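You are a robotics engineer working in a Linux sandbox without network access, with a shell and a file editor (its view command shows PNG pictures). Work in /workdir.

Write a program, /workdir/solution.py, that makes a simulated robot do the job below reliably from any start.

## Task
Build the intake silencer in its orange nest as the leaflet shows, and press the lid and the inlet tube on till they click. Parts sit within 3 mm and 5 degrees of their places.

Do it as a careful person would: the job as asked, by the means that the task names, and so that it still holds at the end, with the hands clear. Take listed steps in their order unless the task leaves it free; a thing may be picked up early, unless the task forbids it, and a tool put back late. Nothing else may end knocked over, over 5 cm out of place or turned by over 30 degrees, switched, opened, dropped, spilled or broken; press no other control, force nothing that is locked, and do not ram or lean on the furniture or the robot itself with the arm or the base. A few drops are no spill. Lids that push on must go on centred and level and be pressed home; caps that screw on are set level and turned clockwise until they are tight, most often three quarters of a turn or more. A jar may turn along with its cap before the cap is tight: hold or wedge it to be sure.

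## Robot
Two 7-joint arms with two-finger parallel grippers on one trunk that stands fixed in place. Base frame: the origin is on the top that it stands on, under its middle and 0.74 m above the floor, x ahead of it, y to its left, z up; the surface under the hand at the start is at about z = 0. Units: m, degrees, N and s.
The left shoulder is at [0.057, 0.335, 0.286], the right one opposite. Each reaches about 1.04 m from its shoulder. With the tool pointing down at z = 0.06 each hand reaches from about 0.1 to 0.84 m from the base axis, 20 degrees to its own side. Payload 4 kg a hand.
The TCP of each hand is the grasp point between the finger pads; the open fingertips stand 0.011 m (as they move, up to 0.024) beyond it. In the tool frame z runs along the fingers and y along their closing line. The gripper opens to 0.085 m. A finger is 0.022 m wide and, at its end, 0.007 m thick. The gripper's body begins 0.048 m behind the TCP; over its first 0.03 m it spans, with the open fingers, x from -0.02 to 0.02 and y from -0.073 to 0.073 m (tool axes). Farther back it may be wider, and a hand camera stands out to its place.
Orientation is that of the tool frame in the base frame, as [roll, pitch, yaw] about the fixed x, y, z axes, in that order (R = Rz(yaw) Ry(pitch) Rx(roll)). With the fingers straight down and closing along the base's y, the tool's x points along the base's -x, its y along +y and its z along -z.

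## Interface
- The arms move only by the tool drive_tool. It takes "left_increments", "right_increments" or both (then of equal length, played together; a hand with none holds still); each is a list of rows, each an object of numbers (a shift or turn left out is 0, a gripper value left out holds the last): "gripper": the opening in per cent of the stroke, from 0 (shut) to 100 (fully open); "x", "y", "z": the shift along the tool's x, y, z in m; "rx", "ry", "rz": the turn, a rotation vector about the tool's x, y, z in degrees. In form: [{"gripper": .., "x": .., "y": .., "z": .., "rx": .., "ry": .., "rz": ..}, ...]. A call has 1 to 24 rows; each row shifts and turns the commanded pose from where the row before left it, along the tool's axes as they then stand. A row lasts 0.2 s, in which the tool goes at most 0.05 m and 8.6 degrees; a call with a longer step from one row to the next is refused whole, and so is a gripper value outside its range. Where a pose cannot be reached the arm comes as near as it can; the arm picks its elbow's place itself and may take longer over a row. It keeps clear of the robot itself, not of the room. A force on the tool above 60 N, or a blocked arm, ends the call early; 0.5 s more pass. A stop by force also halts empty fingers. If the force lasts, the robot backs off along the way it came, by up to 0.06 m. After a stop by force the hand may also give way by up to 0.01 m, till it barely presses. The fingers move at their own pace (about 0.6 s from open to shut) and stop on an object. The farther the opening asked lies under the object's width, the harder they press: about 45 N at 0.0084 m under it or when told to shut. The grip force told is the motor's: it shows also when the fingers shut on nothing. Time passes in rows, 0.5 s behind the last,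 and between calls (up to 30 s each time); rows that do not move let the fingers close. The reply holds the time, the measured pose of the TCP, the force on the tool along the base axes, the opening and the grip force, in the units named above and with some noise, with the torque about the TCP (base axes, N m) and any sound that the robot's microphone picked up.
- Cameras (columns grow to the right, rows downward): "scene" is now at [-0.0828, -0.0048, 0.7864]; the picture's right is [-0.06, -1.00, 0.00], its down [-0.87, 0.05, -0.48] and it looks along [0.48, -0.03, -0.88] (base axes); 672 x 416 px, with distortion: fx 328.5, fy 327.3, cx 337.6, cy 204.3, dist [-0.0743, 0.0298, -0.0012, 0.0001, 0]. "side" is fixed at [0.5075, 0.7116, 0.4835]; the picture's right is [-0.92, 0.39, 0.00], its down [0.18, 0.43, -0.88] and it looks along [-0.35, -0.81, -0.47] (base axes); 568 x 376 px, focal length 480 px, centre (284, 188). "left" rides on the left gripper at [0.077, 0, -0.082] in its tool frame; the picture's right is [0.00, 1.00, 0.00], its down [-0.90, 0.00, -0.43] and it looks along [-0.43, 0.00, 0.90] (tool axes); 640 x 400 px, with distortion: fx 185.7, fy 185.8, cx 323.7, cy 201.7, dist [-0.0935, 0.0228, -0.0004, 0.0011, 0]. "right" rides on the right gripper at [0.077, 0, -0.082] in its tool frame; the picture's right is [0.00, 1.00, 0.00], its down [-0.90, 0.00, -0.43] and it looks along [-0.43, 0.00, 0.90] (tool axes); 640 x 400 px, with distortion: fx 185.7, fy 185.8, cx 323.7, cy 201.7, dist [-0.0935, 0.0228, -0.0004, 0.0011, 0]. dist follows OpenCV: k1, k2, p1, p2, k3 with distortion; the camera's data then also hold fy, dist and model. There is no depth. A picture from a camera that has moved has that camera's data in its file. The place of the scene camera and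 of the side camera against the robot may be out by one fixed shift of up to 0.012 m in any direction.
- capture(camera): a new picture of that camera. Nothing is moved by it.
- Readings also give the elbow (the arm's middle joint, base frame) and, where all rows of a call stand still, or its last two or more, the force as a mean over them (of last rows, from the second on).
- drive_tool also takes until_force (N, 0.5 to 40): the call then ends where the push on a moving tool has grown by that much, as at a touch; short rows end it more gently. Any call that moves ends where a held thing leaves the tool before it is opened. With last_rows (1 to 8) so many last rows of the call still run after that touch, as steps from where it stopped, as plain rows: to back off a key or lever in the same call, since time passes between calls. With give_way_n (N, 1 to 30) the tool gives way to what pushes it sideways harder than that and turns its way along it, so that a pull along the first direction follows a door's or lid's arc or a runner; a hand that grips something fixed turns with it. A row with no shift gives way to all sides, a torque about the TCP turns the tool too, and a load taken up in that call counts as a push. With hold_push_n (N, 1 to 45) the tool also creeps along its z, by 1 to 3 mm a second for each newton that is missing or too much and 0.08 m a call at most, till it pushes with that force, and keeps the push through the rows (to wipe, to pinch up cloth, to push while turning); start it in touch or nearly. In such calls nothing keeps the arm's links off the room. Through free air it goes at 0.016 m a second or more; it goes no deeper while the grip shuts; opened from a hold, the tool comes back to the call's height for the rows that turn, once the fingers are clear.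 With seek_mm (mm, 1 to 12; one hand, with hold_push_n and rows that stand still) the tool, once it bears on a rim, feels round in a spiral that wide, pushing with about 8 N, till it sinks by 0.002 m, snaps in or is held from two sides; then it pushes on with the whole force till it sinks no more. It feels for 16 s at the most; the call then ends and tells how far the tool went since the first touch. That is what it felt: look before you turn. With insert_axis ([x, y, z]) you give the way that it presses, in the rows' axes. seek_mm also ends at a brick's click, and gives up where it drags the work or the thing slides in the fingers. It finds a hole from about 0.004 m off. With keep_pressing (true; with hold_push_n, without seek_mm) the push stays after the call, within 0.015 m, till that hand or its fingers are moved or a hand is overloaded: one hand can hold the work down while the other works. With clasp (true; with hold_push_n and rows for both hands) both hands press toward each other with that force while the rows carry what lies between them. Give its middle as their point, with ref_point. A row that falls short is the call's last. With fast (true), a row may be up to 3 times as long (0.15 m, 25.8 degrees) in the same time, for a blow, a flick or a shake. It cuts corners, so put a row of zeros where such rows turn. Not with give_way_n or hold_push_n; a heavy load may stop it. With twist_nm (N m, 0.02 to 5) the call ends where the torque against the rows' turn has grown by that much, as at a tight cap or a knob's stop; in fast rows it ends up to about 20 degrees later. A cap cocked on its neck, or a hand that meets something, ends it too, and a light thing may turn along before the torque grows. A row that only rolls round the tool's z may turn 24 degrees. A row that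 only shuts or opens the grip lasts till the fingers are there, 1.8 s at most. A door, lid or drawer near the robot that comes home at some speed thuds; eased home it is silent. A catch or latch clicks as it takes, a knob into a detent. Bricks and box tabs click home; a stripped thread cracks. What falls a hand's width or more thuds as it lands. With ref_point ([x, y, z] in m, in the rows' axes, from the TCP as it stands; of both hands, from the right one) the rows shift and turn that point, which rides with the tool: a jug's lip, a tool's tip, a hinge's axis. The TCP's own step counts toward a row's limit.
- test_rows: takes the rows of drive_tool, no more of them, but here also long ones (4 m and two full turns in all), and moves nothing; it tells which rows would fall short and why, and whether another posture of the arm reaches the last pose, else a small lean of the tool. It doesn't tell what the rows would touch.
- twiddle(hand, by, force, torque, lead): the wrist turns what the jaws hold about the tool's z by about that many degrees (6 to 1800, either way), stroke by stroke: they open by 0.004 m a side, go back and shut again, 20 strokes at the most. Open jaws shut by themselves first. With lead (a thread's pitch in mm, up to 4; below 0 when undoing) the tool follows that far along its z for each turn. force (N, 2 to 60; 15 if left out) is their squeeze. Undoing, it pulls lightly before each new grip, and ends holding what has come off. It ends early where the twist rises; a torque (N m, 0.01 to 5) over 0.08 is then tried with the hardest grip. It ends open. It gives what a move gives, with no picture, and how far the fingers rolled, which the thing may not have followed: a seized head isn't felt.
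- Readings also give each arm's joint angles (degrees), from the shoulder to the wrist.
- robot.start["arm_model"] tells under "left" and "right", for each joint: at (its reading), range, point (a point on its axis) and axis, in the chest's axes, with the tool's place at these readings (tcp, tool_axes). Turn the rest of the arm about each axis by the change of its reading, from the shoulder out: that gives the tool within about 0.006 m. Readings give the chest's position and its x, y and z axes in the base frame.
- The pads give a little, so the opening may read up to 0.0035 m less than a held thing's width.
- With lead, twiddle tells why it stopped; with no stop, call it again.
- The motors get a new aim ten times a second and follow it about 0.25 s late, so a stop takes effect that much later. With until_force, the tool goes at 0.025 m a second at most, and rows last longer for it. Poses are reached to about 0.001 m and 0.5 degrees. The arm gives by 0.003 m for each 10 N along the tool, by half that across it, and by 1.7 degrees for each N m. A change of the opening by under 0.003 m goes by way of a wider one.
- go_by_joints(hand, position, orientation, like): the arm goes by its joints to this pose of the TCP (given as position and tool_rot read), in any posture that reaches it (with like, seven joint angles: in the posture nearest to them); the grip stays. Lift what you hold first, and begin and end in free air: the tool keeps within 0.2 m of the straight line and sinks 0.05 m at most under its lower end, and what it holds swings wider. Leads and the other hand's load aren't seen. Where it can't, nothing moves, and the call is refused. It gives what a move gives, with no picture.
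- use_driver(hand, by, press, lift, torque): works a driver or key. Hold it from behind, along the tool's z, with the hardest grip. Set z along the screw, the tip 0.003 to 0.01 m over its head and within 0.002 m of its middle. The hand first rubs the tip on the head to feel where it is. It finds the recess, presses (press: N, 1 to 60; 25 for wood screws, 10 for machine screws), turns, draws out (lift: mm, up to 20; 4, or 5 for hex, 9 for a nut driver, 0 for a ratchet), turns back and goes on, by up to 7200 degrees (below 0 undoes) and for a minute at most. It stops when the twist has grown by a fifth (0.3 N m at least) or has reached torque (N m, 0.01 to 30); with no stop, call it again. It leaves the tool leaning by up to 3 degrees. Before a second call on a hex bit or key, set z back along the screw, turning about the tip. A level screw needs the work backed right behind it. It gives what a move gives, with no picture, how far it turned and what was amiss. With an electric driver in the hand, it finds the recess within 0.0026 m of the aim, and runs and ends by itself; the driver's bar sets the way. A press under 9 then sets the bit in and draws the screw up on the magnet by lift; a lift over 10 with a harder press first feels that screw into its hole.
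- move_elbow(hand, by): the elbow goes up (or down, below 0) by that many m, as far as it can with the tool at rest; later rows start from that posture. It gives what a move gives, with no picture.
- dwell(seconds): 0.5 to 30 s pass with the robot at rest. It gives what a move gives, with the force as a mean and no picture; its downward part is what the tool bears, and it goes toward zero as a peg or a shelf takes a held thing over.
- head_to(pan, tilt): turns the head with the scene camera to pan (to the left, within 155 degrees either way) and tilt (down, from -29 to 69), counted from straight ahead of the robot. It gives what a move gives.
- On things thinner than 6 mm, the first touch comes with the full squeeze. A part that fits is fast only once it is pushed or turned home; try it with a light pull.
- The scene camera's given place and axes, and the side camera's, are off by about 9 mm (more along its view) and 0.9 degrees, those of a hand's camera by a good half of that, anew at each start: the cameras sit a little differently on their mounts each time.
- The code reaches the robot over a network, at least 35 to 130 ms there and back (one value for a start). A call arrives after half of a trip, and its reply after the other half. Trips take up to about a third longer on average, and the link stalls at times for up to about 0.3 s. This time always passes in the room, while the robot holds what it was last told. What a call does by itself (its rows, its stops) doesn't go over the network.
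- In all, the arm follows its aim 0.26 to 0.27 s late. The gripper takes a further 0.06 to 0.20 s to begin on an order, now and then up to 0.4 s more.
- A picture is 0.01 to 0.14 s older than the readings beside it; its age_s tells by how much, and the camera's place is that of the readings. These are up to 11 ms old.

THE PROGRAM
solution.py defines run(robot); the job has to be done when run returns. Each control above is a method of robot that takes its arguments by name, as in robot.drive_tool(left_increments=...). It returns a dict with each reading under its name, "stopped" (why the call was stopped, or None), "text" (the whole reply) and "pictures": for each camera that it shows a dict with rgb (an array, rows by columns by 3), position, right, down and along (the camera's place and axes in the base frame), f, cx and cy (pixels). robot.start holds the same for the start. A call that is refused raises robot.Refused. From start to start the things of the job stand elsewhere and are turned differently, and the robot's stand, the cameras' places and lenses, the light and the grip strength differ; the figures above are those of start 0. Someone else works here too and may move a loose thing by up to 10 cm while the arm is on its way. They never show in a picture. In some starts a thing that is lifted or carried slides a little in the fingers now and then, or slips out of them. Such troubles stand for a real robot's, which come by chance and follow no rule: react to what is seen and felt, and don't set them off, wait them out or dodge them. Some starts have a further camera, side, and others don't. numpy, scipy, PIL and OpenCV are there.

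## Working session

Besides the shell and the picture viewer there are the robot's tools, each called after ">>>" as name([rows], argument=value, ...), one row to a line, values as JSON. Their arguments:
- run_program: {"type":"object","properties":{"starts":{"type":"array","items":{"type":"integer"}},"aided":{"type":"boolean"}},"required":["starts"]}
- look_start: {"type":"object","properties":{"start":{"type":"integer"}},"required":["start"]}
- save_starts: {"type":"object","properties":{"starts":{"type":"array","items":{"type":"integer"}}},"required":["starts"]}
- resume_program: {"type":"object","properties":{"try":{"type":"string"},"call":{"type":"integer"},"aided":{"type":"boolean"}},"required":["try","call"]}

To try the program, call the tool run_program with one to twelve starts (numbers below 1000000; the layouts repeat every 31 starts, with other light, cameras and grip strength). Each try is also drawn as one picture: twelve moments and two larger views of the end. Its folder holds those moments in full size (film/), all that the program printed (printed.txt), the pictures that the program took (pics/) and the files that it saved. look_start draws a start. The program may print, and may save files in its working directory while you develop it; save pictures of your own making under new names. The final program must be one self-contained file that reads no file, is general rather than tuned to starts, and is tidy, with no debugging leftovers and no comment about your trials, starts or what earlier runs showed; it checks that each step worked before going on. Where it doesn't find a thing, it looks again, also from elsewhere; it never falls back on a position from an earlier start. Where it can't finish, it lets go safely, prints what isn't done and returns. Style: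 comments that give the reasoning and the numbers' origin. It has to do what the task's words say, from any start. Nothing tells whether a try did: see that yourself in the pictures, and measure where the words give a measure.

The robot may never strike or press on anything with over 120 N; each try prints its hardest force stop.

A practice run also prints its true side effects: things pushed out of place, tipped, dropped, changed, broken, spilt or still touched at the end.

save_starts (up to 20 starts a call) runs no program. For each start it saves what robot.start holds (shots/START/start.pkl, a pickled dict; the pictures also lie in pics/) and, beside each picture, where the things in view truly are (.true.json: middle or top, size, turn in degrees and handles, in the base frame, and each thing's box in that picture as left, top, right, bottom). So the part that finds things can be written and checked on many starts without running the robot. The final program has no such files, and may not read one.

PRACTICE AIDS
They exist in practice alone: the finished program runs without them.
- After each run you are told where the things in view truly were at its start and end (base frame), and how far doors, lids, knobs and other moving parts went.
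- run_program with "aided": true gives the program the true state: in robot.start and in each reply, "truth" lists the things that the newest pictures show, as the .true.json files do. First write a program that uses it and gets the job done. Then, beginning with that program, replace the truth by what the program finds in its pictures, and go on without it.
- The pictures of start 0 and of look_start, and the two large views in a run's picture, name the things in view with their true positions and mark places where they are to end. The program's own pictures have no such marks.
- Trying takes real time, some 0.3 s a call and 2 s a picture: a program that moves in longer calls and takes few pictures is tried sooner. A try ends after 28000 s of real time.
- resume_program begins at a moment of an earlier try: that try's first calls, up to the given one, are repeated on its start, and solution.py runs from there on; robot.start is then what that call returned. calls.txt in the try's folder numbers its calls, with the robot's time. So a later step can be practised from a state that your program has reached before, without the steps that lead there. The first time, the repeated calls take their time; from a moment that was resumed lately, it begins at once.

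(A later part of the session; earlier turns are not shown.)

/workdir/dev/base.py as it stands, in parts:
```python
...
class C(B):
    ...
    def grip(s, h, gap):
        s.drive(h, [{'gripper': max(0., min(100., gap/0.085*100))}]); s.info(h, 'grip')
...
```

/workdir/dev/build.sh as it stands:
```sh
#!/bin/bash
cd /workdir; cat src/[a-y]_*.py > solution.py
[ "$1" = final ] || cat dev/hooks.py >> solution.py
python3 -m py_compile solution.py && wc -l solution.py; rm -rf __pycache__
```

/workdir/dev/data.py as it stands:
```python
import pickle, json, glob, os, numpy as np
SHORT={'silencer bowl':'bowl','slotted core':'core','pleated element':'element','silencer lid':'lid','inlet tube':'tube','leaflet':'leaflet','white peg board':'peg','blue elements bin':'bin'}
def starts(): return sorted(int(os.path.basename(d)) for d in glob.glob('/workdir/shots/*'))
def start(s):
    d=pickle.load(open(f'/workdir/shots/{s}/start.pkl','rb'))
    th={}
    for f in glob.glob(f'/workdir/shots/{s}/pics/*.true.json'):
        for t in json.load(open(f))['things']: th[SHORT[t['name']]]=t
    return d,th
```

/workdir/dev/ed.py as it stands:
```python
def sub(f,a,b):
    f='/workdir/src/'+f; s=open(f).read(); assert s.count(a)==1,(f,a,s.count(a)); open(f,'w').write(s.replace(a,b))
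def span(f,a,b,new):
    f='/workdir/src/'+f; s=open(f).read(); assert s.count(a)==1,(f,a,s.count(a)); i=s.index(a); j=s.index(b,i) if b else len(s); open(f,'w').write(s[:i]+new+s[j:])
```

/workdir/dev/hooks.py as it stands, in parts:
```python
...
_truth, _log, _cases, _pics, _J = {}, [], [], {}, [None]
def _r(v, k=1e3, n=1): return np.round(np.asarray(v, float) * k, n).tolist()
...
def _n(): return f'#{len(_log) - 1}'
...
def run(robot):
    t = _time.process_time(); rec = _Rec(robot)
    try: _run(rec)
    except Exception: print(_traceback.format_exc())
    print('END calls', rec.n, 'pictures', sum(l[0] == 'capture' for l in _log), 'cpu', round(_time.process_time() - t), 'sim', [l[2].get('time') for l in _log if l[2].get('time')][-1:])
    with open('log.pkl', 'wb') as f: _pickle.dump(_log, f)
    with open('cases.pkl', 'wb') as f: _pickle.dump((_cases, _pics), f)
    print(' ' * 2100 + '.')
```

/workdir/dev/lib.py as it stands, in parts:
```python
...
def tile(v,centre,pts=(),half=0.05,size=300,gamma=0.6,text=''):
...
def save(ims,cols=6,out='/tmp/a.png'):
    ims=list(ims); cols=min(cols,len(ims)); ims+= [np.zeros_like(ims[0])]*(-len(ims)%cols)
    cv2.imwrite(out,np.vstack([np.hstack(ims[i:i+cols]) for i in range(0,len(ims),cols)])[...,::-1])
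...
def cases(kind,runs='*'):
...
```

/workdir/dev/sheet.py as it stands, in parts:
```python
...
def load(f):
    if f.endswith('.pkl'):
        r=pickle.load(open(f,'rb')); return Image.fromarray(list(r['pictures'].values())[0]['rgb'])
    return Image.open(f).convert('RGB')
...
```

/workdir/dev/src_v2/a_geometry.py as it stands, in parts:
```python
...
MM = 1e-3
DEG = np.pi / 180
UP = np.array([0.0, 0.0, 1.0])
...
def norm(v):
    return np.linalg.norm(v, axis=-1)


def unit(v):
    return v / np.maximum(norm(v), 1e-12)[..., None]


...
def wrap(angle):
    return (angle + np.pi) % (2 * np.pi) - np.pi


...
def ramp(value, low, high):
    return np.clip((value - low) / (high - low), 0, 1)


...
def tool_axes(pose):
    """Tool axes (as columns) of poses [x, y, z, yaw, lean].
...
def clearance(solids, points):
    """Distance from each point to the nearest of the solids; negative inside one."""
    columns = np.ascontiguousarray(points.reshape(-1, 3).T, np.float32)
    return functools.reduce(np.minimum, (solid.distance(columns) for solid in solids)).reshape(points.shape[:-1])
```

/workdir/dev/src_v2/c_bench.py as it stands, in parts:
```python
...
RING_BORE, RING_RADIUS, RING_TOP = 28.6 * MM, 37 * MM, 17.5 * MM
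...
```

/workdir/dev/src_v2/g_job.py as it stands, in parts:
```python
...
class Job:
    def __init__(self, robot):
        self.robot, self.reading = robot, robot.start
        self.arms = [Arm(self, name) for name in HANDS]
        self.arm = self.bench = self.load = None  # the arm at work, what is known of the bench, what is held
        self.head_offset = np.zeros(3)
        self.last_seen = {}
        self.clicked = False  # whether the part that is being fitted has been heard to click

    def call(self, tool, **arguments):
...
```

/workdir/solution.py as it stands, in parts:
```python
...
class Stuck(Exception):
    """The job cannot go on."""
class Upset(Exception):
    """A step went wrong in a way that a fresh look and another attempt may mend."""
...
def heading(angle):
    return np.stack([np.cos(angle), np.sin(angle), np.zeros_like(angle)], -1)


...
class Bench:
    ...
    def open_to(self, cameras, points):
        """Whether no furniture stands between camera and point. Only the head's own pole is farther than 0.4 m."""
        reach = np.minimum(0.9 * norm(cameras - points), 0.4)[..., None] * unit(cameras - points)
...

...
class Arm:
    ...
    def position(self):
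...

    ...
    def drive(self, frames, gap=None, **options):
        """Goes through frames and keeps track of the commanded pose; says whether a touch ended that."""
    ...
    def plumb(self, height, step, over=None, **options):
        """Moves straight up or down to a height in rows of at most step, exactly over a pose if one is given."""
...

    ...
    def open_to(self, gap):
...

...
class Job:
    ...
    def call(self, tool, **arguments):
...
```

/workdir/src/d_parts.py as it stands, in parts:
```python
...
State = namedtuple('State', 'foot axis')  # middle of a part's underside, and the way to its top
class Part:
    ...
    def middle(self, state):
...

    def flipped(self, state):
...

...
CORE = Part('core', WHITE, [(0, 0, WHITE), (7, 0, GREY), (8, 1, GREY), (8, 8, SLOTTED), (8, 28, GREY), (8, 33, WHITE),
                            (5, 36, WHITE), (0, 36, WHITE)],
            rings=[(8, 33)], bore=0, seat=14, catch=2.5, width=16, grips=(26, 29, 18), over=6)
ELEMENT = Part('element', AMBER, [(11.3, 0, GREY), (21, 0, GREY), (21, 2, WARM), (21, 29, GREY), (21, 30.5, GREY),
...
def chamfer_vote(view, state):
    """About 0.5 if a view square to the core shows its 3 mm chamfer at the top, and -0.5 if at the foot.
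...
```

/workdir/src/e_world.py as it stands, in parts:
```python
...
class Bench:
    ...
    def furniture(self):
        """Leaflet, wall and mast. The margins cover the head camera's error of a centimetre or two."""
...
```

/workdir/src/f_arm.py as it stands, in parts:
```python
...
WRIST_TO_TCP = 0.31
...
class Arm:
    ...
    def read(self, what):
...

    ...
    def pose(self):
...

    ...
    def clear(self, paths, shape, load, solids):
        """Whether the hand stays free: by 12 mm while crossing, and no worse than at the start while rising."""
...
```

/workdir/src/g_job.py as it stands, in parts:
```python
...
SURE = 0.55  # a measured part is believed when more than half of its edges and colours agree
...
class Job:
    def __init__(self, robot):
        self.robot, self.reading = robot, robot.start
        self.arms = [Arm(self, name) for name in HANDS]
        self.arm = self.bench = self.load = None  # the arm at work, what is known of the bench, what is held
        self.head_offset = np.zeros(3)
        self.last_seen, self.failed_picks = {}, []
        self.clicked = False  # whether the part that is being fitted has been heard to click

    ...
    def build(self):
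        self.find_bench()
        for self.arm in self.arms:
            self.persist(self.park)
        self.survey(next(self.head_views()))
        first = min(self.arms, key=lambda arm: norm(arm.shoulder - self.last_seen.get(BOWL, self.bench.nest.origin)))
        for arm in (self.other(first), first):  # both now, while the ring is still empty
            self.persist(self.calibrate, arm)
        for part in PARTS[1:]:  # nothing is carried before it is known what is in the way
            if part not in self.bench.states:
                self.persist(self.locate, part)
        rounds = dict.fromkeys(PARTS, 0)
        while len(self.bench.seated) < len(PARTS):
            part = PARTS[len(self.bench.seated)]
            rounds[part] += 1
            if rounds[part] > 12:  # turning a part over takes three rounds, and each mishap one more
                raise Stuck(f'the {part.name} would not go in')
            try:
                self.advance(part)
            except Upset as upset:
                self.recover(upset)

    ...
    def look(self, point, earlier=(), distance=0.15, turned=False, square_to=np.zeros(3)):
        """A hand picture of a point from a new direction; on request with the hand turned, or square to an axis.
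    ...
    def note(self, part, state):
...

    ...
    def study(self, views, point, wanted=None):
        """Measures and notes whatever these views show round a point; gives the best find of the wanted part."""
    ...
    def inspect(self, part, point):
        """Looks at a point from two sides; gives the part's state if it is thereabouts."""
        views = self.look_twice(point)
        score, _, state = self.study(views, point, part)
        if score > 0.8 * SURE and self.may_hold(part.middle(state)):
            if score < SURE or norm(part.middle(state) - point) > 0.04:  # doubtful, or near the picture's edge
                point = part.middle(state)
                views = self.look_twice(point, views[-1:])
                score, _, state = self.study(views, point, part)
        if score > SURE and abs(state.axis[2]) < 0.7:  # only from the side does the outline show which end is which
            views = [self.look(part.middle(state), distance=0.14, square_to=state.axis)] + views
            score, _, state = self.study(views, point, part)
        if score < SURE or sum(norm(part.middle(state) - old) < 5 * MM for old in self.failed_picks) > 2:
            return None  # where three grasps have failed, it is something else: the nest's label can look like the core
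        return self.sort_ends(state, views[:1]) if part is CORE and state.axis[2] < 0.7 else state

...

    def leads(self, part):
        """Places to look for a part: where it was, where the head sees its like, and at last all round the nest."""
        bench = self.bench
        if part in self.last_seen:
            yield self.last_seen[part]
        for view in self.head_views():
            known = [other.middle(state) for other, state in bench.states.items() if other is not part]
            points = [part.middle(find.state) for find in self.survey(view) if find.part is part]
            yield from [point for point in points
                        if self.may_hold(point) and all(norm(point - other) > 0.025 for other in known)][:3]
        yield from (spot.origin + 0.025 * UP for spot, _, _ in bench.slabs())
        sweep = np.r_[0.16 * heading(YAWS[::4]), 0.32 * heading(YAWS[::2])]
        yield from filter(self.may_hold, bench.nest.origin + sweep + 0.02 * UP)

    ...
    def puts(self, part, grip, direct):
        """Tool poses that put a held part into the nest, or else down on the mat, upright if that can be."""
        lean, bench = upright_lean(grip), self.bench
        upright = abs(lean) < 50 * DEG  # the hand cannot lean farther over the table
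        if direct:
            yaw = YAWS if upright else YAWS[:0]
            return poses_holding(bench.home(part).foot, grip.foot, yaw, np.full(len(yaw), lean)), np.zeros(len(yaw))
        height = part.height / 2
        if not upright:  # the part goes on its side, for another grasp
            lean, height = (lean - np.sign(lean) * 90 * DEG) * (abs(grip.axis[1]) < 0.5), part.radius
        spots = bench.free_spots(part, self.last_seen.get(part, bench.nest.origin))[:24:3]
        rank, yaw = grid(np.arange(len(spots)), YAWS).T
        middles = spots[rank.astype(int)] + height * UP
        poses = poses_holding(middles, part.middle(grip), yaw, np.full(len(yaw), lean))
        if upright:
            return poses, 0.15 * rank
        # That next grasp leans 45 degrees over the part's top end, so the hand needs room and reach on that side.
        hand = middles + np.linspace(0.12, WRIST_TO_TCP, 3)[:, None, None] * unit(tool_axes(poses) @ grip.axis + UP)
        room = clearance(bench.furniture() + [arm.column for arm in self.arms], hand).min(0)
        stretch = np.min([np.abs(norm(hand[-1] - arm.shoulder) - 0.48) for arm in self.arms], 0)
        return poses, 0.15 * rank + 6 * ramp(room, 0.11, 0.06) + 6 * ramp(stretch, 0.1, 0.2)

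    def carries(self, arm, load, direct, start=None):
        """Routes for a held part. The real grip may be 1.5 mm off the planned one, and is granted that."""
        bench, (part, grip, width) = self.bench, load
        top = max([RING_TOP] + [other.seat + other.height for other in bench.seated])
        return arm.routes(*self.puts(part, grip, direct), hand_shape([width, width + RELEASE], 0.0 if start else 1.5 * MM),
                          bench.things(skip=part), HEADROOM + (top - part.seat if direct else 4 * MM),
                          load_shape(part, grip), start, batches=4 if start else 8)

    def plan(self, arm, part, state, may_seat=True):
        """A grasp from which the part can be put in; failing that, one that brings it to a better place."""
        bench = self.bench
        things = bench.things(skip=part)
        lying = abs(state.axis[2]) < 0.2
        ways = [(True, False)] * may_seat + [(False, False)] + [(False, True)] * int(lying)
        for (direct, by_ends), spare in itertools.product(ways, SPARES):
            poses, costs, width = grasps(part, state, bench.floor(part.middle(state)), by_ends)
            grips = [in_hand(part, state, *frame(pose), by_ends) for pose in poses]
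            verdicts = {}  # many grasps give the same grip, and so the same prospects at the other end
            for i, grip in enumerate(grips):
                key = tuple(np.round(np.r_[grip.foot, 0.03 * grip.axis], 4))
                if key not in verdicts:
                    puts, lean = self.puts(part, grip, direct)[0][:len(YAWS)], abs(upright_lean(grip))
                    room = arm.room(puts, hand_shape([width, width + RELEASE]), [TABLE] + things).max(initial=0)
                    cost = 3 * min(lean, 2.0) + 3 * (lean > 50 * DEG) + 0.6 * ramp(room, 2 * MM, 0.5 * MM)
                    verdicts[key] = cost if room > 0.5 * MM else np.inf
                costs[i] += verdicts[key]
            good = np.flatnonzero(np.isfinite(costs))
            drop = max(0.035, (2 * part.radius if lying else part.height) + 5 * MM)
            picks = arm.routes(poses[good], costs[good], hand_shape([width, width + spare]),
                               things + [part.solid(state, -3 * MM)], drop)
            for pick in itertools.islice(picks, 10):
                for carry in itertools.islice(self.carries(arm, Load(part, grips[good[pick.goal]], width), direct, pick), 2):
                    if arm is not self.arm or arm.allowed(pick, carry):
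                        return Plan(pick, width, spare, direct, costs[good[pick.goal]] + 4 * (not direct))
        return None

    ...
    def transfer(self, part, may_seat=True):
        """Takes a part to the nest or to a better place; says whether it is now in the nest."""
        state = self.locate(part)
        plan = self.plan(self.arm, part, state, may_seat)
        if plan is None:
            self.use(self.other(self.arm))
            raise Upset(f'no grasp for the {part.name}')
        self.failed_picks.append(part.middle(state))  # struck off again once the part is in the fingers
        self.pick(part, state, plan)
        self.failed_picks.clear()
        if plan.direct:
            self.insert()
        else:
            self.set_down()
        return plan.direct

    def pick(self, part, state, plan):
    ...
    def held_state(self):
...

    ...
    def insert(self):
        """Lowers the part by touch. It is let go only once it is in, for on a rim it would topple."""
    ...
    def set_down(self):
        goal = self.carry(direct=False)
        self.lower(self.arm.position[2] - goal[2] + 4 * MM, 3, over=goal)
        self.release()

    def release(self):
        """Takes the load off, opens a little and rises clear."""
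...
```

```bash
cd /workdir; grep -E 'identify|PICK|trouble|DROPPED|stopped' runs/017_start27/printed.txt | cut -c1-190 | tail -42; echo ======; grep -E 'core|ends|trouble|DROPPED' runs/017_start76/printed.txt | cut -c1-220 | tail -32
```

```text
#92 PICK left core at [386.0, -59.0, 18.0] tilt 0 err [0.5, 0.6, 0.0] t0 yaw/lean [60.0, 0.0] direct 20.0
#117 identify element [237.0, 146.0, 15.0] | element at [238.0, 145.0, 15.0] tilt 0 err [-0.1, -0.2, -0.8] t0 s0.85
#118 PICK right element at [238.0, 145.0, 15.0] tilt 0 err [-0.1, -0.2, -0.8] t0 yaw/lean [-60.0, 0.0] direct 20.0
#142 identify lid [448.0, 78.0, 18.0] | lid at [450.0, 77.0, 18.0] tilt 0 err [-0.1, -0.4, -0.8] t0 s0.77
#143 PICK right lid at [450.0, 77.0, 18.0] tilt 0 err [-0.1, -0.4, -0.8] t0 yaw/lean [225.0, 0.0] direct 20.0
trouble: stopped in row 14 (right hand): the held thing left the tool
#156 identify lid [336.0, 52.0, 15.0] | lid at [401.0, 85.0, 18.0] tilt 0 err [-0.3, -0.7, -0.8] t0 s0.82
#162 identify lid [401.0, 85.0, 18.0] | lid at [401.0, 85.0, 18.0] tilt 0 err [-0.2, -0.5, -0.8] t0 s0.75
#163 PICK right lid at [401.0, 85.0, 18.0] tilt 0 err [-0.2, -0.5, -0.8] t0 yaw/lean [-165.0, 0.0] direct 20.0
#175 DROPPED lid off 17.8 now [94.0, 27.0, 19.0] tilt 180
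trouble: forced drop
#183 identify lid [337.0, 55.0, 15.0] | lid at [414.0, 77.0, 18.0] tilt 180 err [0.4, -0.4, -0.8] t180 s0.70
#189 identify lid [414.0, 77.0, 18.0] | lid at [414.0, 76.0, 18.0] tilt 180 err [-0.0, -0.6, -0.8] t180 s0.68
#190 PICK right lid at [414.0, 76.0, 18.0] tilt 180 err [-0.0, -0.6, -0.8] t180 yaw/lean [-90.0, -10.0] RELAY 20.0
#210 identify lid [263.0, 262.0, 35.0] | lid at [266.0, 301.0, 18.0] tilt 180 err [0.1, 0.4, -0.8] t180 s0.58
#216 identify lid [266.0, 301.0, 18.0] | lid at [267.0, 302.0, 18.0] tilt 180 err [0.6, 1.0, -0.8] t180 s0.63
#217 PICK left lid at [267.0, 302.0, 18.0] tilt 180 err [0.6, 1.0, -0.8] t180 yaw/lean [165.0, -20.0] RELAY 20.0
#234 identify lid [271.0, 233.0, 28.0] | lid at [271.0, 235.0, 28.0] tilt 90 err [1.0, 0.9, 0.0] t90 s0.77
#237 identify lid [271.0, 233.0, 28.0] | lid at [271.0, 235.0, 28.0] tilt 90 err [1.0, 0.8, 0.0] t90 s0.71
#238 PICK left lid at [271.0, 235.0, 28.0] tilt 90 err [1.0, 0.8, 0.0] t90 yaw/lean [76.0, -45.0] direct 20.0
trouble: stopped in row 9 (left hand): the held thing left the tool
#254 identify lid [269.0, 222.0, 15.0] | lid at [261.0, 189.0, 18.0] tilt 180 err [0.7, -0.3, -0.8] t180 s0.68
#255 PICK right lid at [261.0, 189.0, 18.0] tilt 180 err [0.7, -0.3, -0.8] t180 yaw/lean [-165.0, -10.0] RELAY 20.0
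trouble: no way to carry the lid
trouble: no way to carry the lid
#269 identify lid [261.0, 188.0, 18.0] | lid at [261.0, 188.0, 18.0] tilt 180 err [-0.1, -0.4, -0.8] t180 s0.71
trouble: no grasp for the lid
#278 identify lid [261.0, 188.0, 18.0] | lid at [261.0, 189.0, 18.0] tilt 180 err [0.1, 1.1, -0.8] t180 s0.63
#279 PICK left lid at [261.0, 189.0, 18.0] tilt 180 err [0.1, 1.1, -0.8] t180 yaw/lean [105.0, -10.0] RELAY 20.0
#296 identify lid [280.0, 205.0, 51.0] | lid at [281.0, 206.0, 28.0] tilt 90 err [0.8, 0.8, 0.0] t90 s0.65
#299 identify lid [280.0, 205.0, 51.0] | lid at [281.0, 206.0, 28.0] tilt 90 err [1.1, 0.7, 0.0] t90 s0.63
#300 PICK left lid at [281.0, 206.0, 28.0] tilt 90 err [1.1, 0.7, 0.0] t90 yaw/lean [90.0, -20.0] RELAY 20.0
#318 identify lid [321.0, 211.0, 28.0] | lid at [321.0, 209.0, 26.0] tilt 90 err [0.1, -0.9, -2.0] t90 s0.79
#321 identify lid [321.0, 211.0, 28.0] | lid at [322.0, 210.0, 28.0] tilt 90 err [0.6, -0.3, 0.0] t90 s0.74
#322 PICK right lid at [322.0, 210.0, 28.0] tilt 90 err [0.6, -0.3, 0.0] t90 yaw/lean [-91.0, 55.0] direct 20.0
trouble: stopped in row 8 (right hand): the held thing left the tool
#336 identify lid [321.0, 199.0, 15.0] | lid at [324.0, 182.0, 18.0] tilt 180 err [0.4, -0.2, -0.8] t180 s0.70
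#337 PICK right lid at [324.0, 182.0, 18.0] tilt 180 err [0.4, -0.2, -0.8] t180 yaw/lean [-30.0, -10.0] RELAY 20.0
trouble: stopped in row 14 (right hand): the held thing left the tool
#353 identify lid [353.0, 228.0, 15.0] | lid at [326.0, 211.0, 18.0] tilt 180 err [0.4, 1.1, -0.8] t180 s0.68
#354 PICK left lid at [326.0, 211.0, 18.0] tilt 180 err [0.4, 1.1, -0.8] t180 yaw/lean [75.0, -10.0] RELAY 20.0
stopped: Stuck('the lid would not go in')
======
#6 head bowl at [199.0, -121.0, 12.0] tilt 0 err [8.0, -2.0, -0.7] t0 s0.85; tube at [293.0, -177.0, 23.0] tilt 0 err [9.0, -3.0, 0.0] t0 s0.84; lid at [191.0, -233.0, 18.0] tilt 0 err [8.0, -2.0, -0.8] t0 s0.79; element
#19 identify None [320.0, -1.0, 0.0] | core at [276.0, -10.0, 28.0] tilt 0 err [-0.4, -0.1, 0.0] t0 s0.74
#34 identify None [320.0, 0.0, 0.0] | core at [275.0, -10.0, 28.0] tilt 0 err [-0.6, 0.3, 0.0] t0 s0.79
#56 DROPPED bowl off 4.3 now [0.0, -0.0, 23.0] tilt 0
trouble: forced drop
#65 identify bowl [320.0, -1.0, 15.0] | bowl at [320.0, -1.0, 21.0] tilt 1 err [0.2, 0.2, -2.1] t0 s0.72; core at [276.0, -10.0, 28.0] tilt 0 err [-0.4, -0.2, 0.0] t0 s0.70
#89 identify core [276.0, -10.0, 28.0] | core at [276.0, -10.0, 28.0] tilt 0 err [-0.4, -0.2, 0.0] t0 s0.68; lid at [314.0, -7.0, 32.0] tilt 0 err [131.0, 223.9, 13.3] t0 s0.41
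#90 PICK left core at [276.0, -10.0, 28.0] tilt 0 err [-0.4, -0.2, 0.0] t0 yaw/lean [30.0, 0.0] direct 20.0
#102 DROPPED core off 22.9 now [-7.0, -1.0, 28.0] tilt 139
trouble: forced drop
#110 identify core [298.0, -5.0, 15.0] | core at [312.0, -3.0, 30.0] tilt 41 err [-1.0, -1.1, 2.2] t139 s0.72
#111 PICK left core at [312.0, -3.0, 30.0] tilt 41 err [-1.0, -1.1, 2.2] t139 yaw/lean [190.0, 0.0] direct 20.0
#118 grip core gap 16.0 slide 0.0 true [0.5, 0.4, -2.7] 178
#127 confirm flat core at [319.0, -1.0, 32.0] tilt 0 err [-0.2, 0.2, 2.0] t178 off home [-1.0, -0.3, 0.0] s0.69
#127 confirm free core at [320.0, -2.0, 34.0] tilt 3 err [0.7, -0.6, 4.3] t178 off home [-0.1, -1.1, 2.3] s0.78
the core is seated
#152 confirm flat core at [319.0, -1.0, 32.0] tilt 0 err [-0.2, -0.4, 2.0] t178 off home [-1.0, -0.9, 0.0] s0.68
#172 DROPPED lid off 20.3 now [-7.0, 18.0, 48.0] tilt 40
trouble: forced drop
```

```bash
cd /workdir; cat > /tmp/t.py <<'E'
exec(open('/workdir/dev/lib.py').read())
ims=[]
for run in ('017_start76','014_start55','017_start62','014_start54','016_start21'):
  for c,b,vs in cases('grip',run):
    if c['part']=='core':
        st=State(*c['state']); ims.append(tile(vs[0],CORE.middle(st),[],0.028,text=c['tag']+f" t{c['truth']['core']['tilt']}")); break
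  for c,b,vs in cases('confirm',run):
    if c['part']=='core':
        st=State(*c['state'])
        for v in vs: ims.append(tile(v,CORE.middle(st),[],0.028,text=c['tag']+f" t{c['truth']['core']['tilt']}"))
        break
save(ims,6)
E
OMP_NUM_THREADS=1 python3 /tmp/t.py
```

```text
(no output)
```

View /tmp/a.png

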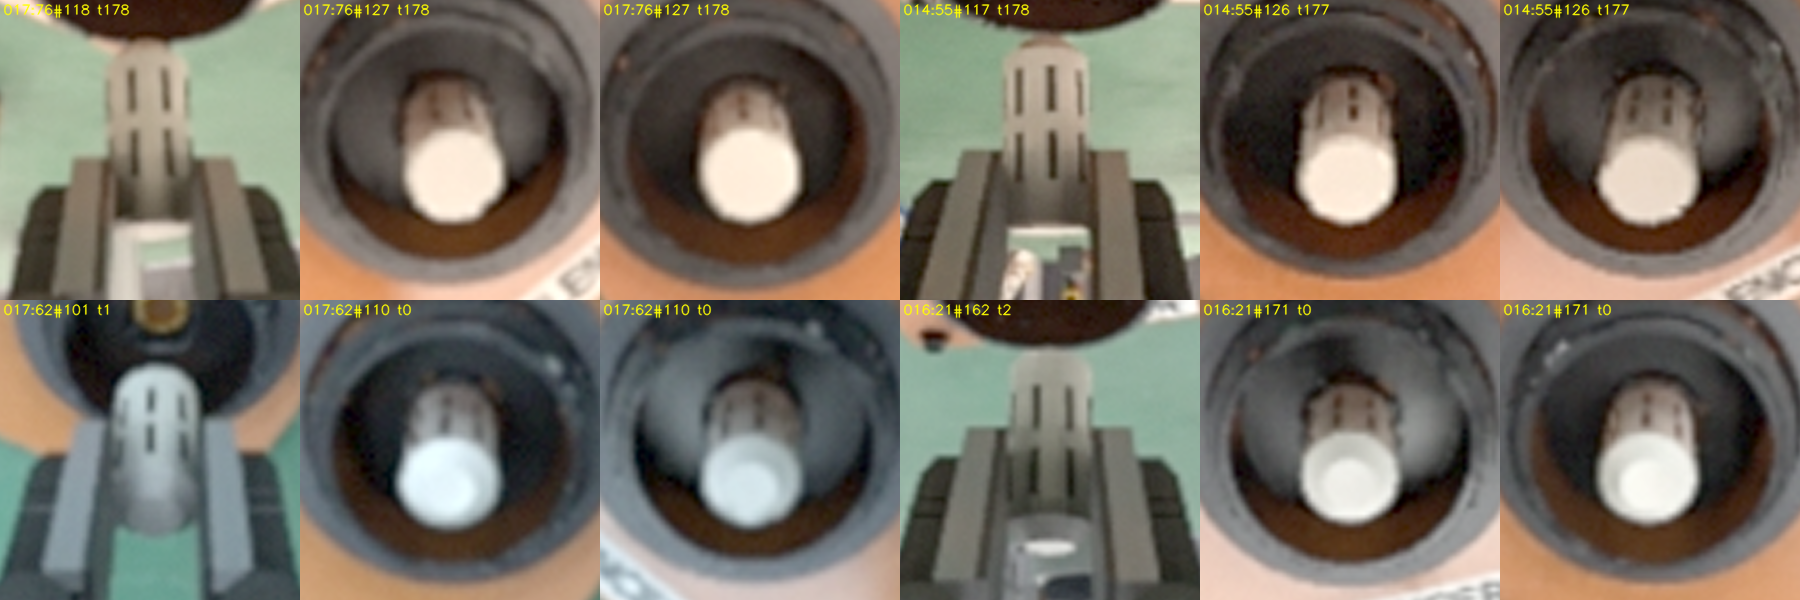

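```bash
cd /workdir; grep -E "^#(190|192|217|219|255|257|279|281)|#(19[3-9]|20[0-9]|22[0-9]|28[2-9]|29[0-5]) " runs/017_start27/printed.txt | cut -c1-200; echo; for s in 73 70 65 62; do echo == $s; grep -E 'ends|DROPPED|trouble|END|PICK' runs/017_start$s/printed.txt | grep -v 'forced drop' | cut -c1-150; done; cat /tmp/q.py
```

```text
#190 PICK right lid at [414.0, 76.0, 18.0] tilt 180 err [-0.0, -0.6, -0.8] t180 yaw/lean [-90.0, -10.0] RELAY 20.0
#192 hover s0.69 [0.4, 0.0, 0.0]
   #198 t365.7 ('until_force', 3) [259.1, 248.3, 37.8] excess 7.5 F [-0.4, -0.1, -0.5] gap 56.2 touch
#217 PICK left lid at [267.0, 302.0, 18.0] tilt 180 err [0.6, 1.0, -0.8] t180 yaw/lean [165.0, -20.0] RELAY 20.0
#219 hover s0.72 [-0.4, -0.2, 0.0]
   #225 t418.0 ('until_force', 3) [275.2, 247.7, 33.1] excess 0.1 F [-0.4, -0.2, 0.5] gap 56.1 touch
#255 PICK right lid at [261.0, 189.0, 18.0] tilt 180 err [0.7, -0.3, -0.8] t180 yaw/lean [-165.0, -10.0] RELAY 20.0
#257 hover s0.67 [-0.2, -0.1, -0.0]
#279 PICK left lid at [261.0, 189.0, 18.0] tilt 180 err [0.1, 1.1, -0.8] t180 yaw/lean [105.0, -10.0] RELAY 20.0
#281 hover s0.69 [0.0, 0.3, 0.0]
   #285 t561.9 [279.7, 219.4, 52.5] excess 21.3 F [-0.6, 0.7, 4.4] gap 51.2 
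   #286 t562.8 [279.7, 219.4, 52.5] excess 21.3 F [-0.4, 0.5, 4.8] gap 51.2 
   #287 t564.0 ('until_force', 3) [279.6, 219.2, 54.2] excess 23.0 F [0.0, 0.4, 3.0] gap 50.1 touch

== 73
#42 PICK left bowl at [147.0, 48.0, 12.0] tilt 0 err [0.2, 1.1, -0.7] t0 yaw/lean [75.0, 0.0] direct 20.0
#66 PICK left core at [280.0, -1.0, 28.0] tilt 0 err [0.3, 0.4, 0.0] t0 yaw/lean [60.0, 0.0] direct 20.0
#78 DROPPED core off 10.9 now [2.0, -0.0, 27.0] tilt 90
#109 ends kept
trouble: no grasp for the core
#120 ends kept
trouble: no grasp for the core
#131 ends kept
#132 PICK left core at [272.0, 51.0, 28.0] tilt 92 err [0.0, 0.6, 1.2] t90 yaw/lean [51.0, 10.0] RELAY 4.0
trouble: a finger met something beside the core
#146 ends kept
#147 PICK left core at [272.0, 50.0, 28.0] tilt 93 err [0.2, 0.4, 1.3] t90 yaw/lean [50.0, 10.0] RELAY 4.0
trouble: a finger met something beside the core
#161 ends FLIPPED
#162 PICK left core at [273.0, 49.0, 33.0] tilt 115 err [1.3, -1.5, 5.7] t90 yaw/lean [221.0, 30.0] RELAY 4.0
#183 ends kept
#184 PICK right core at [376.0, 239.0, 8.0] tilt 90 err [1.0, 0.4, 0.0] t90 yaw/lean [-155.0, 45.0] direct 20.0
trouble: the core is no longer where it was
#204 ends kept
#205 PICK right core at [329.0, 158.0, 8.0] tilt 90 err [0.3, 0.3, 0.0] t90 yaw/lean [-14.0, 0.0] RELAY 20.0
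#224 ends kept
#225 PICK right core at [176.0, 213.0, 8.0] tilt 90 err [0.3, -0.6, 0.0] t90 yaw/lean [-58.0, 55.0] direct 20.0
trouble: no way to carry the core
#243 PICK right core at [146.0, 84.0, 18.0] tilt 0 err [0.3, 0.0, 0.0] t0 yaw/lean [-0.0, 0.0] direct 20.0
#267 PICK right element at [300.0, 170.0, 15.0] tilt 0 err [0.9, 0.2, -0.8] t0 yaw/lean [0.0, 0.0] direct 20.0
#279 DROPPED element off 5.5 now [0.0, -2.0, 41.0] tilt 22
#288 PICK right element at [271.0, 48.0, 40.0] tilt 22 err [0.3, -0.3, -1.0] t22 yaw/lean [-65.0, 20.0] direct 20.0
#316 PICK left lid at [187.0, -221.0, 18.0] tilt 0 err [0.4, 1.0, -0.8] t0 yaw/lean [75.0, 10.0] direct 20.0
#341 PICK left tube at [240.0, -64.0, 23.0] tilt 0 err [-0.1, 0.7, 0.0] t0 yaw/lean [45.0, 0.0] direct 20.0
#353 DROPPED tube off 20.6 now [11.0, 17.0, 80.0] tilt 0
#381 PICK left tube at [281.0, 68.0, 81.0] tilt 1 err [-0.1, 0.6, 1.0] t0 yaw/lean [135.0, 0.0] direct 20.0
END calls 399 pictures 95 cpu 961 sim [1173.8]
== 70
#42 PICK left bowl at [118.0, 48.0, 12.0] tilt 0 err [0.6, 0.3, -0.7] t0 yaw/lean [180.0, -10.0] direct 20.0
#55 DROPPED bowl off 3.8 now [-0.0, -0.0, 23.0] tilt 0
#65 PICK left bowl at [220.0, -49.0, 22.0] tilt 0 err [-0.1, 0.7, -0.8] t0 yaw/lean [75.0, 0.0] direct 20.0
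#89 PICK left core at [246.0, -89.0, 28.0] tilt 0 err [-0.0, 0.3, 0.0] t0 yaw/lean [105.0, 0.0] direct 20.0
#101 DROPPED core off 20.5 now [-6.0, -1.0, 31.0] tilt 54
#115 ends FLIPPED
#116 PICK left core at [214.0, -51.0, 32.0] tilt 126 err [0.2, 0.3, 1.0] t54 yaw/lean [-174.0, -30.0] RELAY 7.0
trouble: a finger met something beside the core
#133 ends FLIPPED
#134 PICK left core at [214.0, -51.0, 32.0] tilt 126 err [0.3, 0.2, 1.4] t53 yaw/lean [-173.0, -30.0] RELAY 7.0
#153 ends kept
#154 PICK left core at [55.0, -143.0, 8.0] tilt 90 err [0.3, 1.0, 0.0] t90 yaw/lean [-16.0, 0.0] RELAY 20.0
#173 ends kept
#174 PICK left core at [55.0, -144.0, 8.0] tilt 90 err [0.0, 0.7, 0.0] t90 yaw/lean [15.0, -45.0] direct 20.0
#202 PICK right element at [45.0, 139.0, 15.0] tilt 0 err [0.4, -0.5, -0.8] t0 yaw/lean [-60.0, 0.0] direct 20.0
#227 PICK right lid at [227.0, 101.0, 18.0] tilt 0 err [0.7, -0.6, -0.8] t0 yaw/lean [-105.0, 0.0] direct 20.0
#252 PICK right tube at [319.0, -75.0, 23.0] tilt 0 err [0.3, -0.6, 0.0] t0 yaw/lean [-135.0, 0.0] direct 20.0
#264 DROPPED tube off 13.5 now [60.0, 86.0, 8.0] tilt 92
#282 PICK right tube at [279.0, 34.0, 8.0] tilt 90 err [-0.5, -0.7, 0.0] t92 yaw/lean [-127.0, 0.0] RELAY 20.0
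#302 PICK right tube at [221.0, 108.0, 8.0] tilt 90 err [0.3, -1.1, 0.0] t92 yaw/lean [-91.0, 10.0] RELAY 20.0
#322 PICK right tube at [220.0, 110.0, 8.0] tilt 90 err [0.3, -0.9, 1.0] t92 yaw/lean [-91.0, 0.0] RELAY 20.0
#342 PICK right tube at [220.0, 110.0, 8.0] tilt 90 err [-0.0, -1.3, 1.0] t92 yaw/lean [-90.0, 20.0] RELAY 20.0
#362 PICK right tube at [220.0, 110.0, 8.0] tilt 90 err [-0.0, -1.2, 1.0] t92 yaw/lean [-75.0, 45.0] direct 20.0
END calls 381 pictures 85 cpu 386 sim [850.0]
== 65
#43 PICK left bowl at [351.0, 165.0, 12.0] tilt 0 err [0.3, 0.3, -0.7] t0 yaw/lean [105.0, 0.0] direct 20.0
#67 PICK left core at [184.0, 43.0, 18.0] tilt 0 err [0.4, 0.3, 0.0] t0 yaw/lean [150.0, 0.0] direct 20.0
#79 DROPPED core off 19.1 now [3.0, -2.0, 27.0] tilt 90
#94 ends kept
#95 PICK left core at [272.0, -1.0, 32.0] tilt 114 err [-1.5, 0.9, 4.8] t90 yaw/lean [95.0, 0.0] RELAY 4.0
#115 ends kept
#116 PICK left core at [323.0, 189.0, 8.0] tilt 90 err [-0.0, -0.3, 0.0] t90 yaw/lean [60.0, 45.0] direct 20.0
#146 PICK right element at [94.0, 52.0, 15.0] tilt 0 err [-0.4, -0.8, -0.8] t0 yaw/lean [-105.0, -10.0] direct 20.0
#173 PICK right lid at [193.0, 159.0, 18.0] tilt 0 err [-0.7, -0.3, -0.8] t0 yaw/lean [-105.0, 0.0] direct 20.0
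#185 DROPPED lid off 9.9 now [59.0, 64.0, 19.0] tilt 174
#200 PICK right lid at [328.0, 63.0, 18.0] tilt 174 err [-0.6, -0.7, -1.4] t174 yaw/lean [43.0, -10.0] RELAY 20.0
#224 PICK left lid at [334.0, 241.0, 26.0] tilt 90 err [-0.4, 0.7, -1.5] t90 yaw/lean [58.0, 65.0] direct 20.0
#249 PICK left tube at [221.0, -105.0, 23.0] tilt 0 err [0.7, -0.4, 0.0] t0 yaw/lean [45.0, 0.0] direct 20.0
#261 DROPPED tube off 6.1 now [68.0, 18.0, 11.0] tilt 73
#279 PICK left tube at [339.0, 18.0, 10.0] tilt 72 err [0.6, 0.1, -0.9] t73 yaw/lean [-4.0, -30.0] direct 7.0
trouble: a finger met something beside the tube
#294 PICK left tube at [339.0, 18.0, 11.0] tilt 73 err [0.6, -0.4, -0.3] t73 yaw/lean [175.0, 30.0] direct 7.0
trouble: a finger met something beside the tube
#309 PICK left tube at [338.0, 18.0, 11.0] tilt 68 err [0.2, -0.3, 0.2] t73 yaw/lean [176.0, 20.0] direct 20.0
END calls 329 pictures 74 cpu 367 sim [794.3]
== 62
#42 PICK right bowl at [365.0, -22.0, 12.0] tilt 0 err [0.5, -0.2, -0.7] t0 yaw/lean [-75.0, 0.0] direct 20.0
#54 DROPPED bowl off 9.4 now [-1.0, -0.0, 23.0] tilt 0
#64 PICK right bowl at [271.0, 50.0, 22.0] tilt 0 err [0.9, 0.4, -0.8] t0 yaw/lean [-75.0, 0.0] direct 20.0
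#94 PICK right core at [295.0, 129.0, 18.0] tilt 0 err [0.5, 0.3, 0.0] t0 yaw/lean [-60.0, 0.0] direct 20.0
#118 PICK right element at [307.0, 197.0, 15.0] tilt 0 err [0.5, -0.3, -0.8] t0 yaw/lean [-75.0, 0.0] direct 20.0
#130 DROPPED element off 11.1 now [29.0, 55.0, 31.0] tilt 90
#148 PICK right element at [300.0, 105.0, 31.0] tilt 90 err [0.2, 0.1, 0.0] t90 yaw/lean [-125.0, 0.0] RELAY 20.0
#168 PICK right element at [272.0, 210.0, 21.0] tilt 90 err [0.0, -0.2, 0.0] t90 yaw/lean [270.0, 55.0] RELAY 20.0
#187 PICK right element at [272.0, 217.0, 15.0] tilt 0 err [1.2, 0.3, -0.8] t180 yaw/lean [-0.0, 0.0] direct 20.0
#215 PICK left lid at [237.0, -160.0, 18.0] tilt 0 err [-0.6, 0.0, -0.8] t0 yaw/lean [60.0, 0.0] direct 20.0
#240 PICK left tube at [136.0, -178.0, 23.0] tilt 0 err [-0.9, 0.4, 0.0] t0 yaw/lean [45.0, 20.0] direct 20.0
trouble: stopped in row 8 (left hand): the held thing left the tool
#254 PICK left tube at [135.0, -177.0, 23.0] tilt 0 err [-0.3, 0.4, 0.0] t0 yaw/lean [15.0, 20.0] direct 20.0
#266 DROPPED tube off 13.6 now [-14.0, -2.0, 80.0] tilt 0
#281 PICK left tube at [256.0, 48.0, 80.0] tilt 0 err [-0.3, -0.5, 0.2] t0 yaw/lean [30.0, 0.0] direct 20.0
END calls 299 pictures 66 cpu 274 sim [632.7]
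import pickle,sys,numpy as np
log=pickle.load(open(f'/workdir/runs/{sys.argv[1]}/log.pkl','rb'))
for i in range(int(sys.argv[2]),int(sys.argv[3])+1):
    n,a,r=log[i]; h='left' if any('left' in k for k in a) or a.get('camera')=='left' else 'right'
    rows=a.get(h+'_increments',[])
    print(i,n,{k:v for k,v in a.items() if 'incr' not in k},len(rows),r.get('time'),r.get(h+'_position'),r.get(h+'_force'),r.get(h+'_finger_gap'),r.get('stopped'))
    if len(sys.argv)>4:
        for t in r.get('truth') or []:
            if any(k in t['name'] for k in sys.argv[4:]): print('      ',t['name'],t['centre'],t['yaw'],t['tilt'])
```

```bash
cd /workdir; cat > /tmp/e.py <<'E'
import sys; sys.path.insert(0,'/workdir/dev')
from ed import *
span('g_job.py',"        if score > SURE and abs(state.axis[2]) < 0.7:","    def leads(self, part):",'''        fallen = score > SURE and abs(state.axis[2]) < np.cos(15 * DEG)
        if fallen:  # only from the side does the outline show which end is which
            views = [self.look(part.middle(state), distance=0.14, square_to=state.axis)] + views
            score, _, state = self.study(views, point, part)
        if score < SURE or sum(norm(part.middle(state) - pose[:3]) < 0.025 for pose in self.failed_grasps) > 4:
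            return None  # what five grasps have missed is something else: the nest's label can look like the core
        if fallen and part is CORE:
            state = self.sort_ends(state, views[:1])
            self.note(part, state)
        return state

    def sort_ends(self, state, views):
        """Tells the top of a fallen core from its foot. It would go in either way up, so this must not be guessed."""
        if norm((CORE.middle(state) - self.bench.nest.origin)[:2]) < RING_BORE:
            # The bowl hides the ends. Taken to be upside down, the core gets laid on the mat, where they show.
            return CORE.flipped(state) if state.axis[2] > 0 else state
        while len(views) < 3 and abs(sum(chamfer_vote(view, state) for view in views)) < 0.5:
            views.append(self.look(CORE.middle(state), views[-1:], 0.14, square_to=state.axis))
        return CORE.flipped(state) if sum(chamfer_vote(view, state) for view in views) < 0 else state

''')
sub('g_job.py',"""        self.failed_picks.append(part.middle(state))  # struck off again once the part is in the fingers
        self.pick(part, state, plan)
        self.failed_picks.clear()
""","""        self.failed_grasps.append(plan.route.path[-1])  # struck off again once the part is in the fingers
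        self.pick(part, state, plan)
        self.failed_grasps.clear()
""")
sub('g_job.py',"""        self.last_seen, self.failed_picks = {}, []
""","""        self.last_seen = {}
        self.failed_grasps, self.laid = [], []  # tool poses and part states that were of no use, not to be repeated
""")
sub('g_job.py',"""            verdicts = {}  # many""","""            for failed in self.failed_grasps:
                costs += 2 * (norm(poses[:, :3] - failed[:3]) < 4 * MM) * (norm(wrap(poses - failed)[:, 3:]) < 8 * DEG)
            verdicts = {}  # many""")
span('g_job.py',"        # That next grasp leans 45","    def carries(",'''        # That next grasp leans 45 degrees over the part's top end, so the hand needs room and reach on that side.
        axes = tool_axes(poses) @ grip.axis
        hand = middles + np.linspace(0.12, WRIST_TO_TCP, 3)[:, None, None] * unit(axes + UP)
        room = clearance(bench.furniture() + [arm.column for arm in self.arms], hand).min(0)
        stretch = np.min([np.abs(norm(hand[-1] - arm.shoulder) - 0.48) for arm in self.arms], 0)
        repeats = sum((norm(middles - old.foot) < 0.05) * (axes @ old.axis > 0.8) for old in self.laid)
        return poses, 0.15 * rank + 6 * ramp(room, 0.11, 0.06) + 6 * ramp(stretch, 0.1, 0.2) + 3 * repeats

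''')
sub('g_job.py',"""3, over=goal)
        self.release()
""","""3, over=goal)
        self.laid.append(self.held_state())
        self.release()
""")
sub('g_job.py',"if rounds[part] > 12:  # turning a part over takes three rounds, and each mishap one more","if rounds[part] > 24:  # turning a part over takes three or four rounds, and it may fall again")
sub('d_parts.py',"grips=(26, 29, 18)","grips=(26, 29, 18, 10)")
E
python3 /tmp/e.py; dev/build.sh; cat dev/mock.py | head -50
```

```text
1813 solution.py
"""Kinematic stand-in for the robot: checks the planner on all layouts with true states."""
from lib import *
B={**pickle.load(open('/workdir/dev/bench2_0.pkl','rb')),**pickle.load(open('/workdir/dev/bench2_1.pkl','rb'))}
class Mock:
    Refused=RuntimeError
    def __init__(s,d): s.start=d; s.r=dict(d); s.n=0; s.rows=0
    def test_rows(s,**k): return {'text':'every row is in reach'}
    def drive_tool(s,**k):
        s.n+=1
        for arm in s.job.arms:
            rows=k.get(arm.name+'_increments')
            if not rows: continue
            p,R,q=arm.position,arm.axes,arm.joints[None]; s.r=dict(s.r); assert len(rows)<=24
            for r in rows:
                d=np.array([r.get(c,0) for c in 'xyz']); w=np.array([r.get(c,0) for c in ('rx','ry','rz')]); assert norm(d)<=.05 and norm(w)<=8.6,(d,w)
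                p=p+R@d; R=R@Rotation.from_rotvec(w,degrees=True).as_matrix(); x,y,z=R.T; s.rows+=1
                q,pts,e=arm.follow(q,np.r_[p,np.arctan2(-y[0],y[1]),np.arctan2(x[2],-z[2])][None])
                if 'gripper' in r: s.r[arm.name+'_finger_gap']=r['gripper']*.00085
            s.r[arm.name+'_position']=p; s.r[arm.name+'_tool_rot']=Rotation.from_matrix(R).as_euler('xyz',degrees=True); s.r[arm.name+'_joint angles']=np.degrees(q[0]); s.elbow=pts[0,3]
        s.r['stopped']=None; s.r['text']=''; return s.r
def true_state(part,t):
    if t['tilt']<20: ax=UP
    else: ax=heading(np.radians(t['yaw']))
    return State(np.array(t['centre'])-ax*part.height/2,ax)
def setup(s):
    d,th=start(s); m=Mock(d); job=m.job=Job(m); b=B[s]
    job.bench=Bench(Spot(*b[0]),Spot(*b[1]),b[2])
    if 'peg' in th: job.bench.board=Spot(np.array(th['peg']['centre'])*[1,1,0],np.radians(th['peg']['yaw']))
    for part in PARTS:
        if part.name in th: job.note(part,true_state(part,th[part.name]))
    return job,m
class FV:
    def __init__(s,arm): s.position=arm.position+arm.axes@arm.camera; s.axes=arm.axes@np.array([[0,1,0],[-.9,0,-.43],[-.43,0,.9]]).T
Arm.picture=lambda a: FV(a)
def play(job,part,may=True):
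    msg=''
    for k in range(4):
        st=job.bench.states[part]; job.use(job.ranked_arms(part,st)[0]); arm=job.arm
        v=[job.look(part.middle(st))]; job.look(part.middle(st),v)
        p=job.plan(arm,part,st,may)
        if p is None: return msg+f'{part.name}:NOPLAN'
        arm.travel(p.route,p.width); arm.plumb(p.route.path[-1,2],.02); g=in_hand(part,st,arm.position+np.random.normal(0,.0006,3),arm.axes,p.width!=part.width); job.load=Load(part,g,p.width); job.bench.states.pop(part)
        msg+=f'{part.name}:{arm.name[0]}{round(arm.pose[4]/DEG)}'+('' if p.direct else 'R')+('n' if p.spare<.01 else '')+('E' if p.width!=part.width else '')+' '
        goal=job.carry(p.direct); arm.plumb(goal[2],.02,goal); job.release()
        if p.direct:
            job.bench.states[part]=job.bench.home(part); pt=job.bench.home(part).foot+part.height*UP
            
            if part.snaps: job.clicked=True; job.push_home(part); job.clicked=False
            job.look_twice(pt,.14); job.bench.seated.append(part)
        if p.direct or not may: return msg
```

```bash
cd /workdir; sed -i 's/job.look_twice(pt,.14)/job.look_twice(pt,distance=.14)/' dev/mock.py; sed -n 50,80p dev/mock.py; cat > dev/corehooks.py <<'E'


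# forced drops of the core over the nest (test only)
_rng = [None]; _left = [2]; _carry = Job.carry
def _c(s, direct):
    goal = _carry(s, direct); part = s.load.part
    if _rng[0] is None: _rng[0] = np.random.default_rng(int(s.robot.start['pictures']['scene']['rgb'].sum()))
    if direct and part is CORE and _left[0]:
        _left[0] -= 1; r = _rng[0].uniform(5 * MM, 26 * MM); a = _rng[0].uniform(0, 7)
        s.arm.drive([(s.arm.aim[0] + r * heading(np.array(a)), s.arm.aim[1])] * 2)
        s.arm.open_to(s.load.width + 0.02); s.call('dwell', seconds=1.0); s.arm.plumb(s.arm.position[2] + 0.02, 0.01); s.arm.open_to(0)
        s.robot.capture(camera='scene'); t = _truth.get(part.name)
        print(_n(), 'DROPPED', part.name, 'off', _r(r), 'now', _r(t['centre'] - s.bench.nest.origin, n=0), 'tilt', t['tilt'])
        raise Upset('forced drop')
    return goal
Job.carry = _c
_confirm = Job.confirm
def _cf(s, part):
    _confirm(s, part)
    if part is CORE: print('FINAL core', _truth['core']['tilt'], _truth['core']['centre']); raise Stuck('test ends here')
Job.confirm = _cf
E
sed -i "s/print(' ' \* 2100 + '.')/print('END')/" dev/hooks.py; dev/build.sh; cat dev/corehooks.py >> solution.py
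```

```text
        if p.direct or not may: return msg
    return msg+'LOOP'
if __name__=='__main__':
  for s in (map(int,sys.argv[1:]) if sys.argv[1:] else range(31)):
    t=time.time(); job,m=setup(s); msg=''
    try:
        for job.arm in job.arms: job.park()
        msg+=str([np.round(a.position[:2],2).tolist() for a in job.arms])
        for arm in job.arms:
            job.use(arm); vs=[]; ys=[]
            for dist in (.24,.15,.22,.14): vs.append(job.look(job.bench.nest.origin+PLATE_TOP*UP,vs[-2:],dist,bool(vs))); ys.append(round(arm.pose[3]/DEG))
            if s%8==0: msg+=f' {ys} '
        if s in (24,25): msg+=play(job,CORE,False)
        for part in PARTS:
            if part in job.bench.states: msg+=play(job,part)
        job.park()
    except Upset as e: msg+=' UPSET '+str(e)
    print(s,msg,m.n,m.rows,round(time.time()-t),flush=True)
1813 solution.py
```

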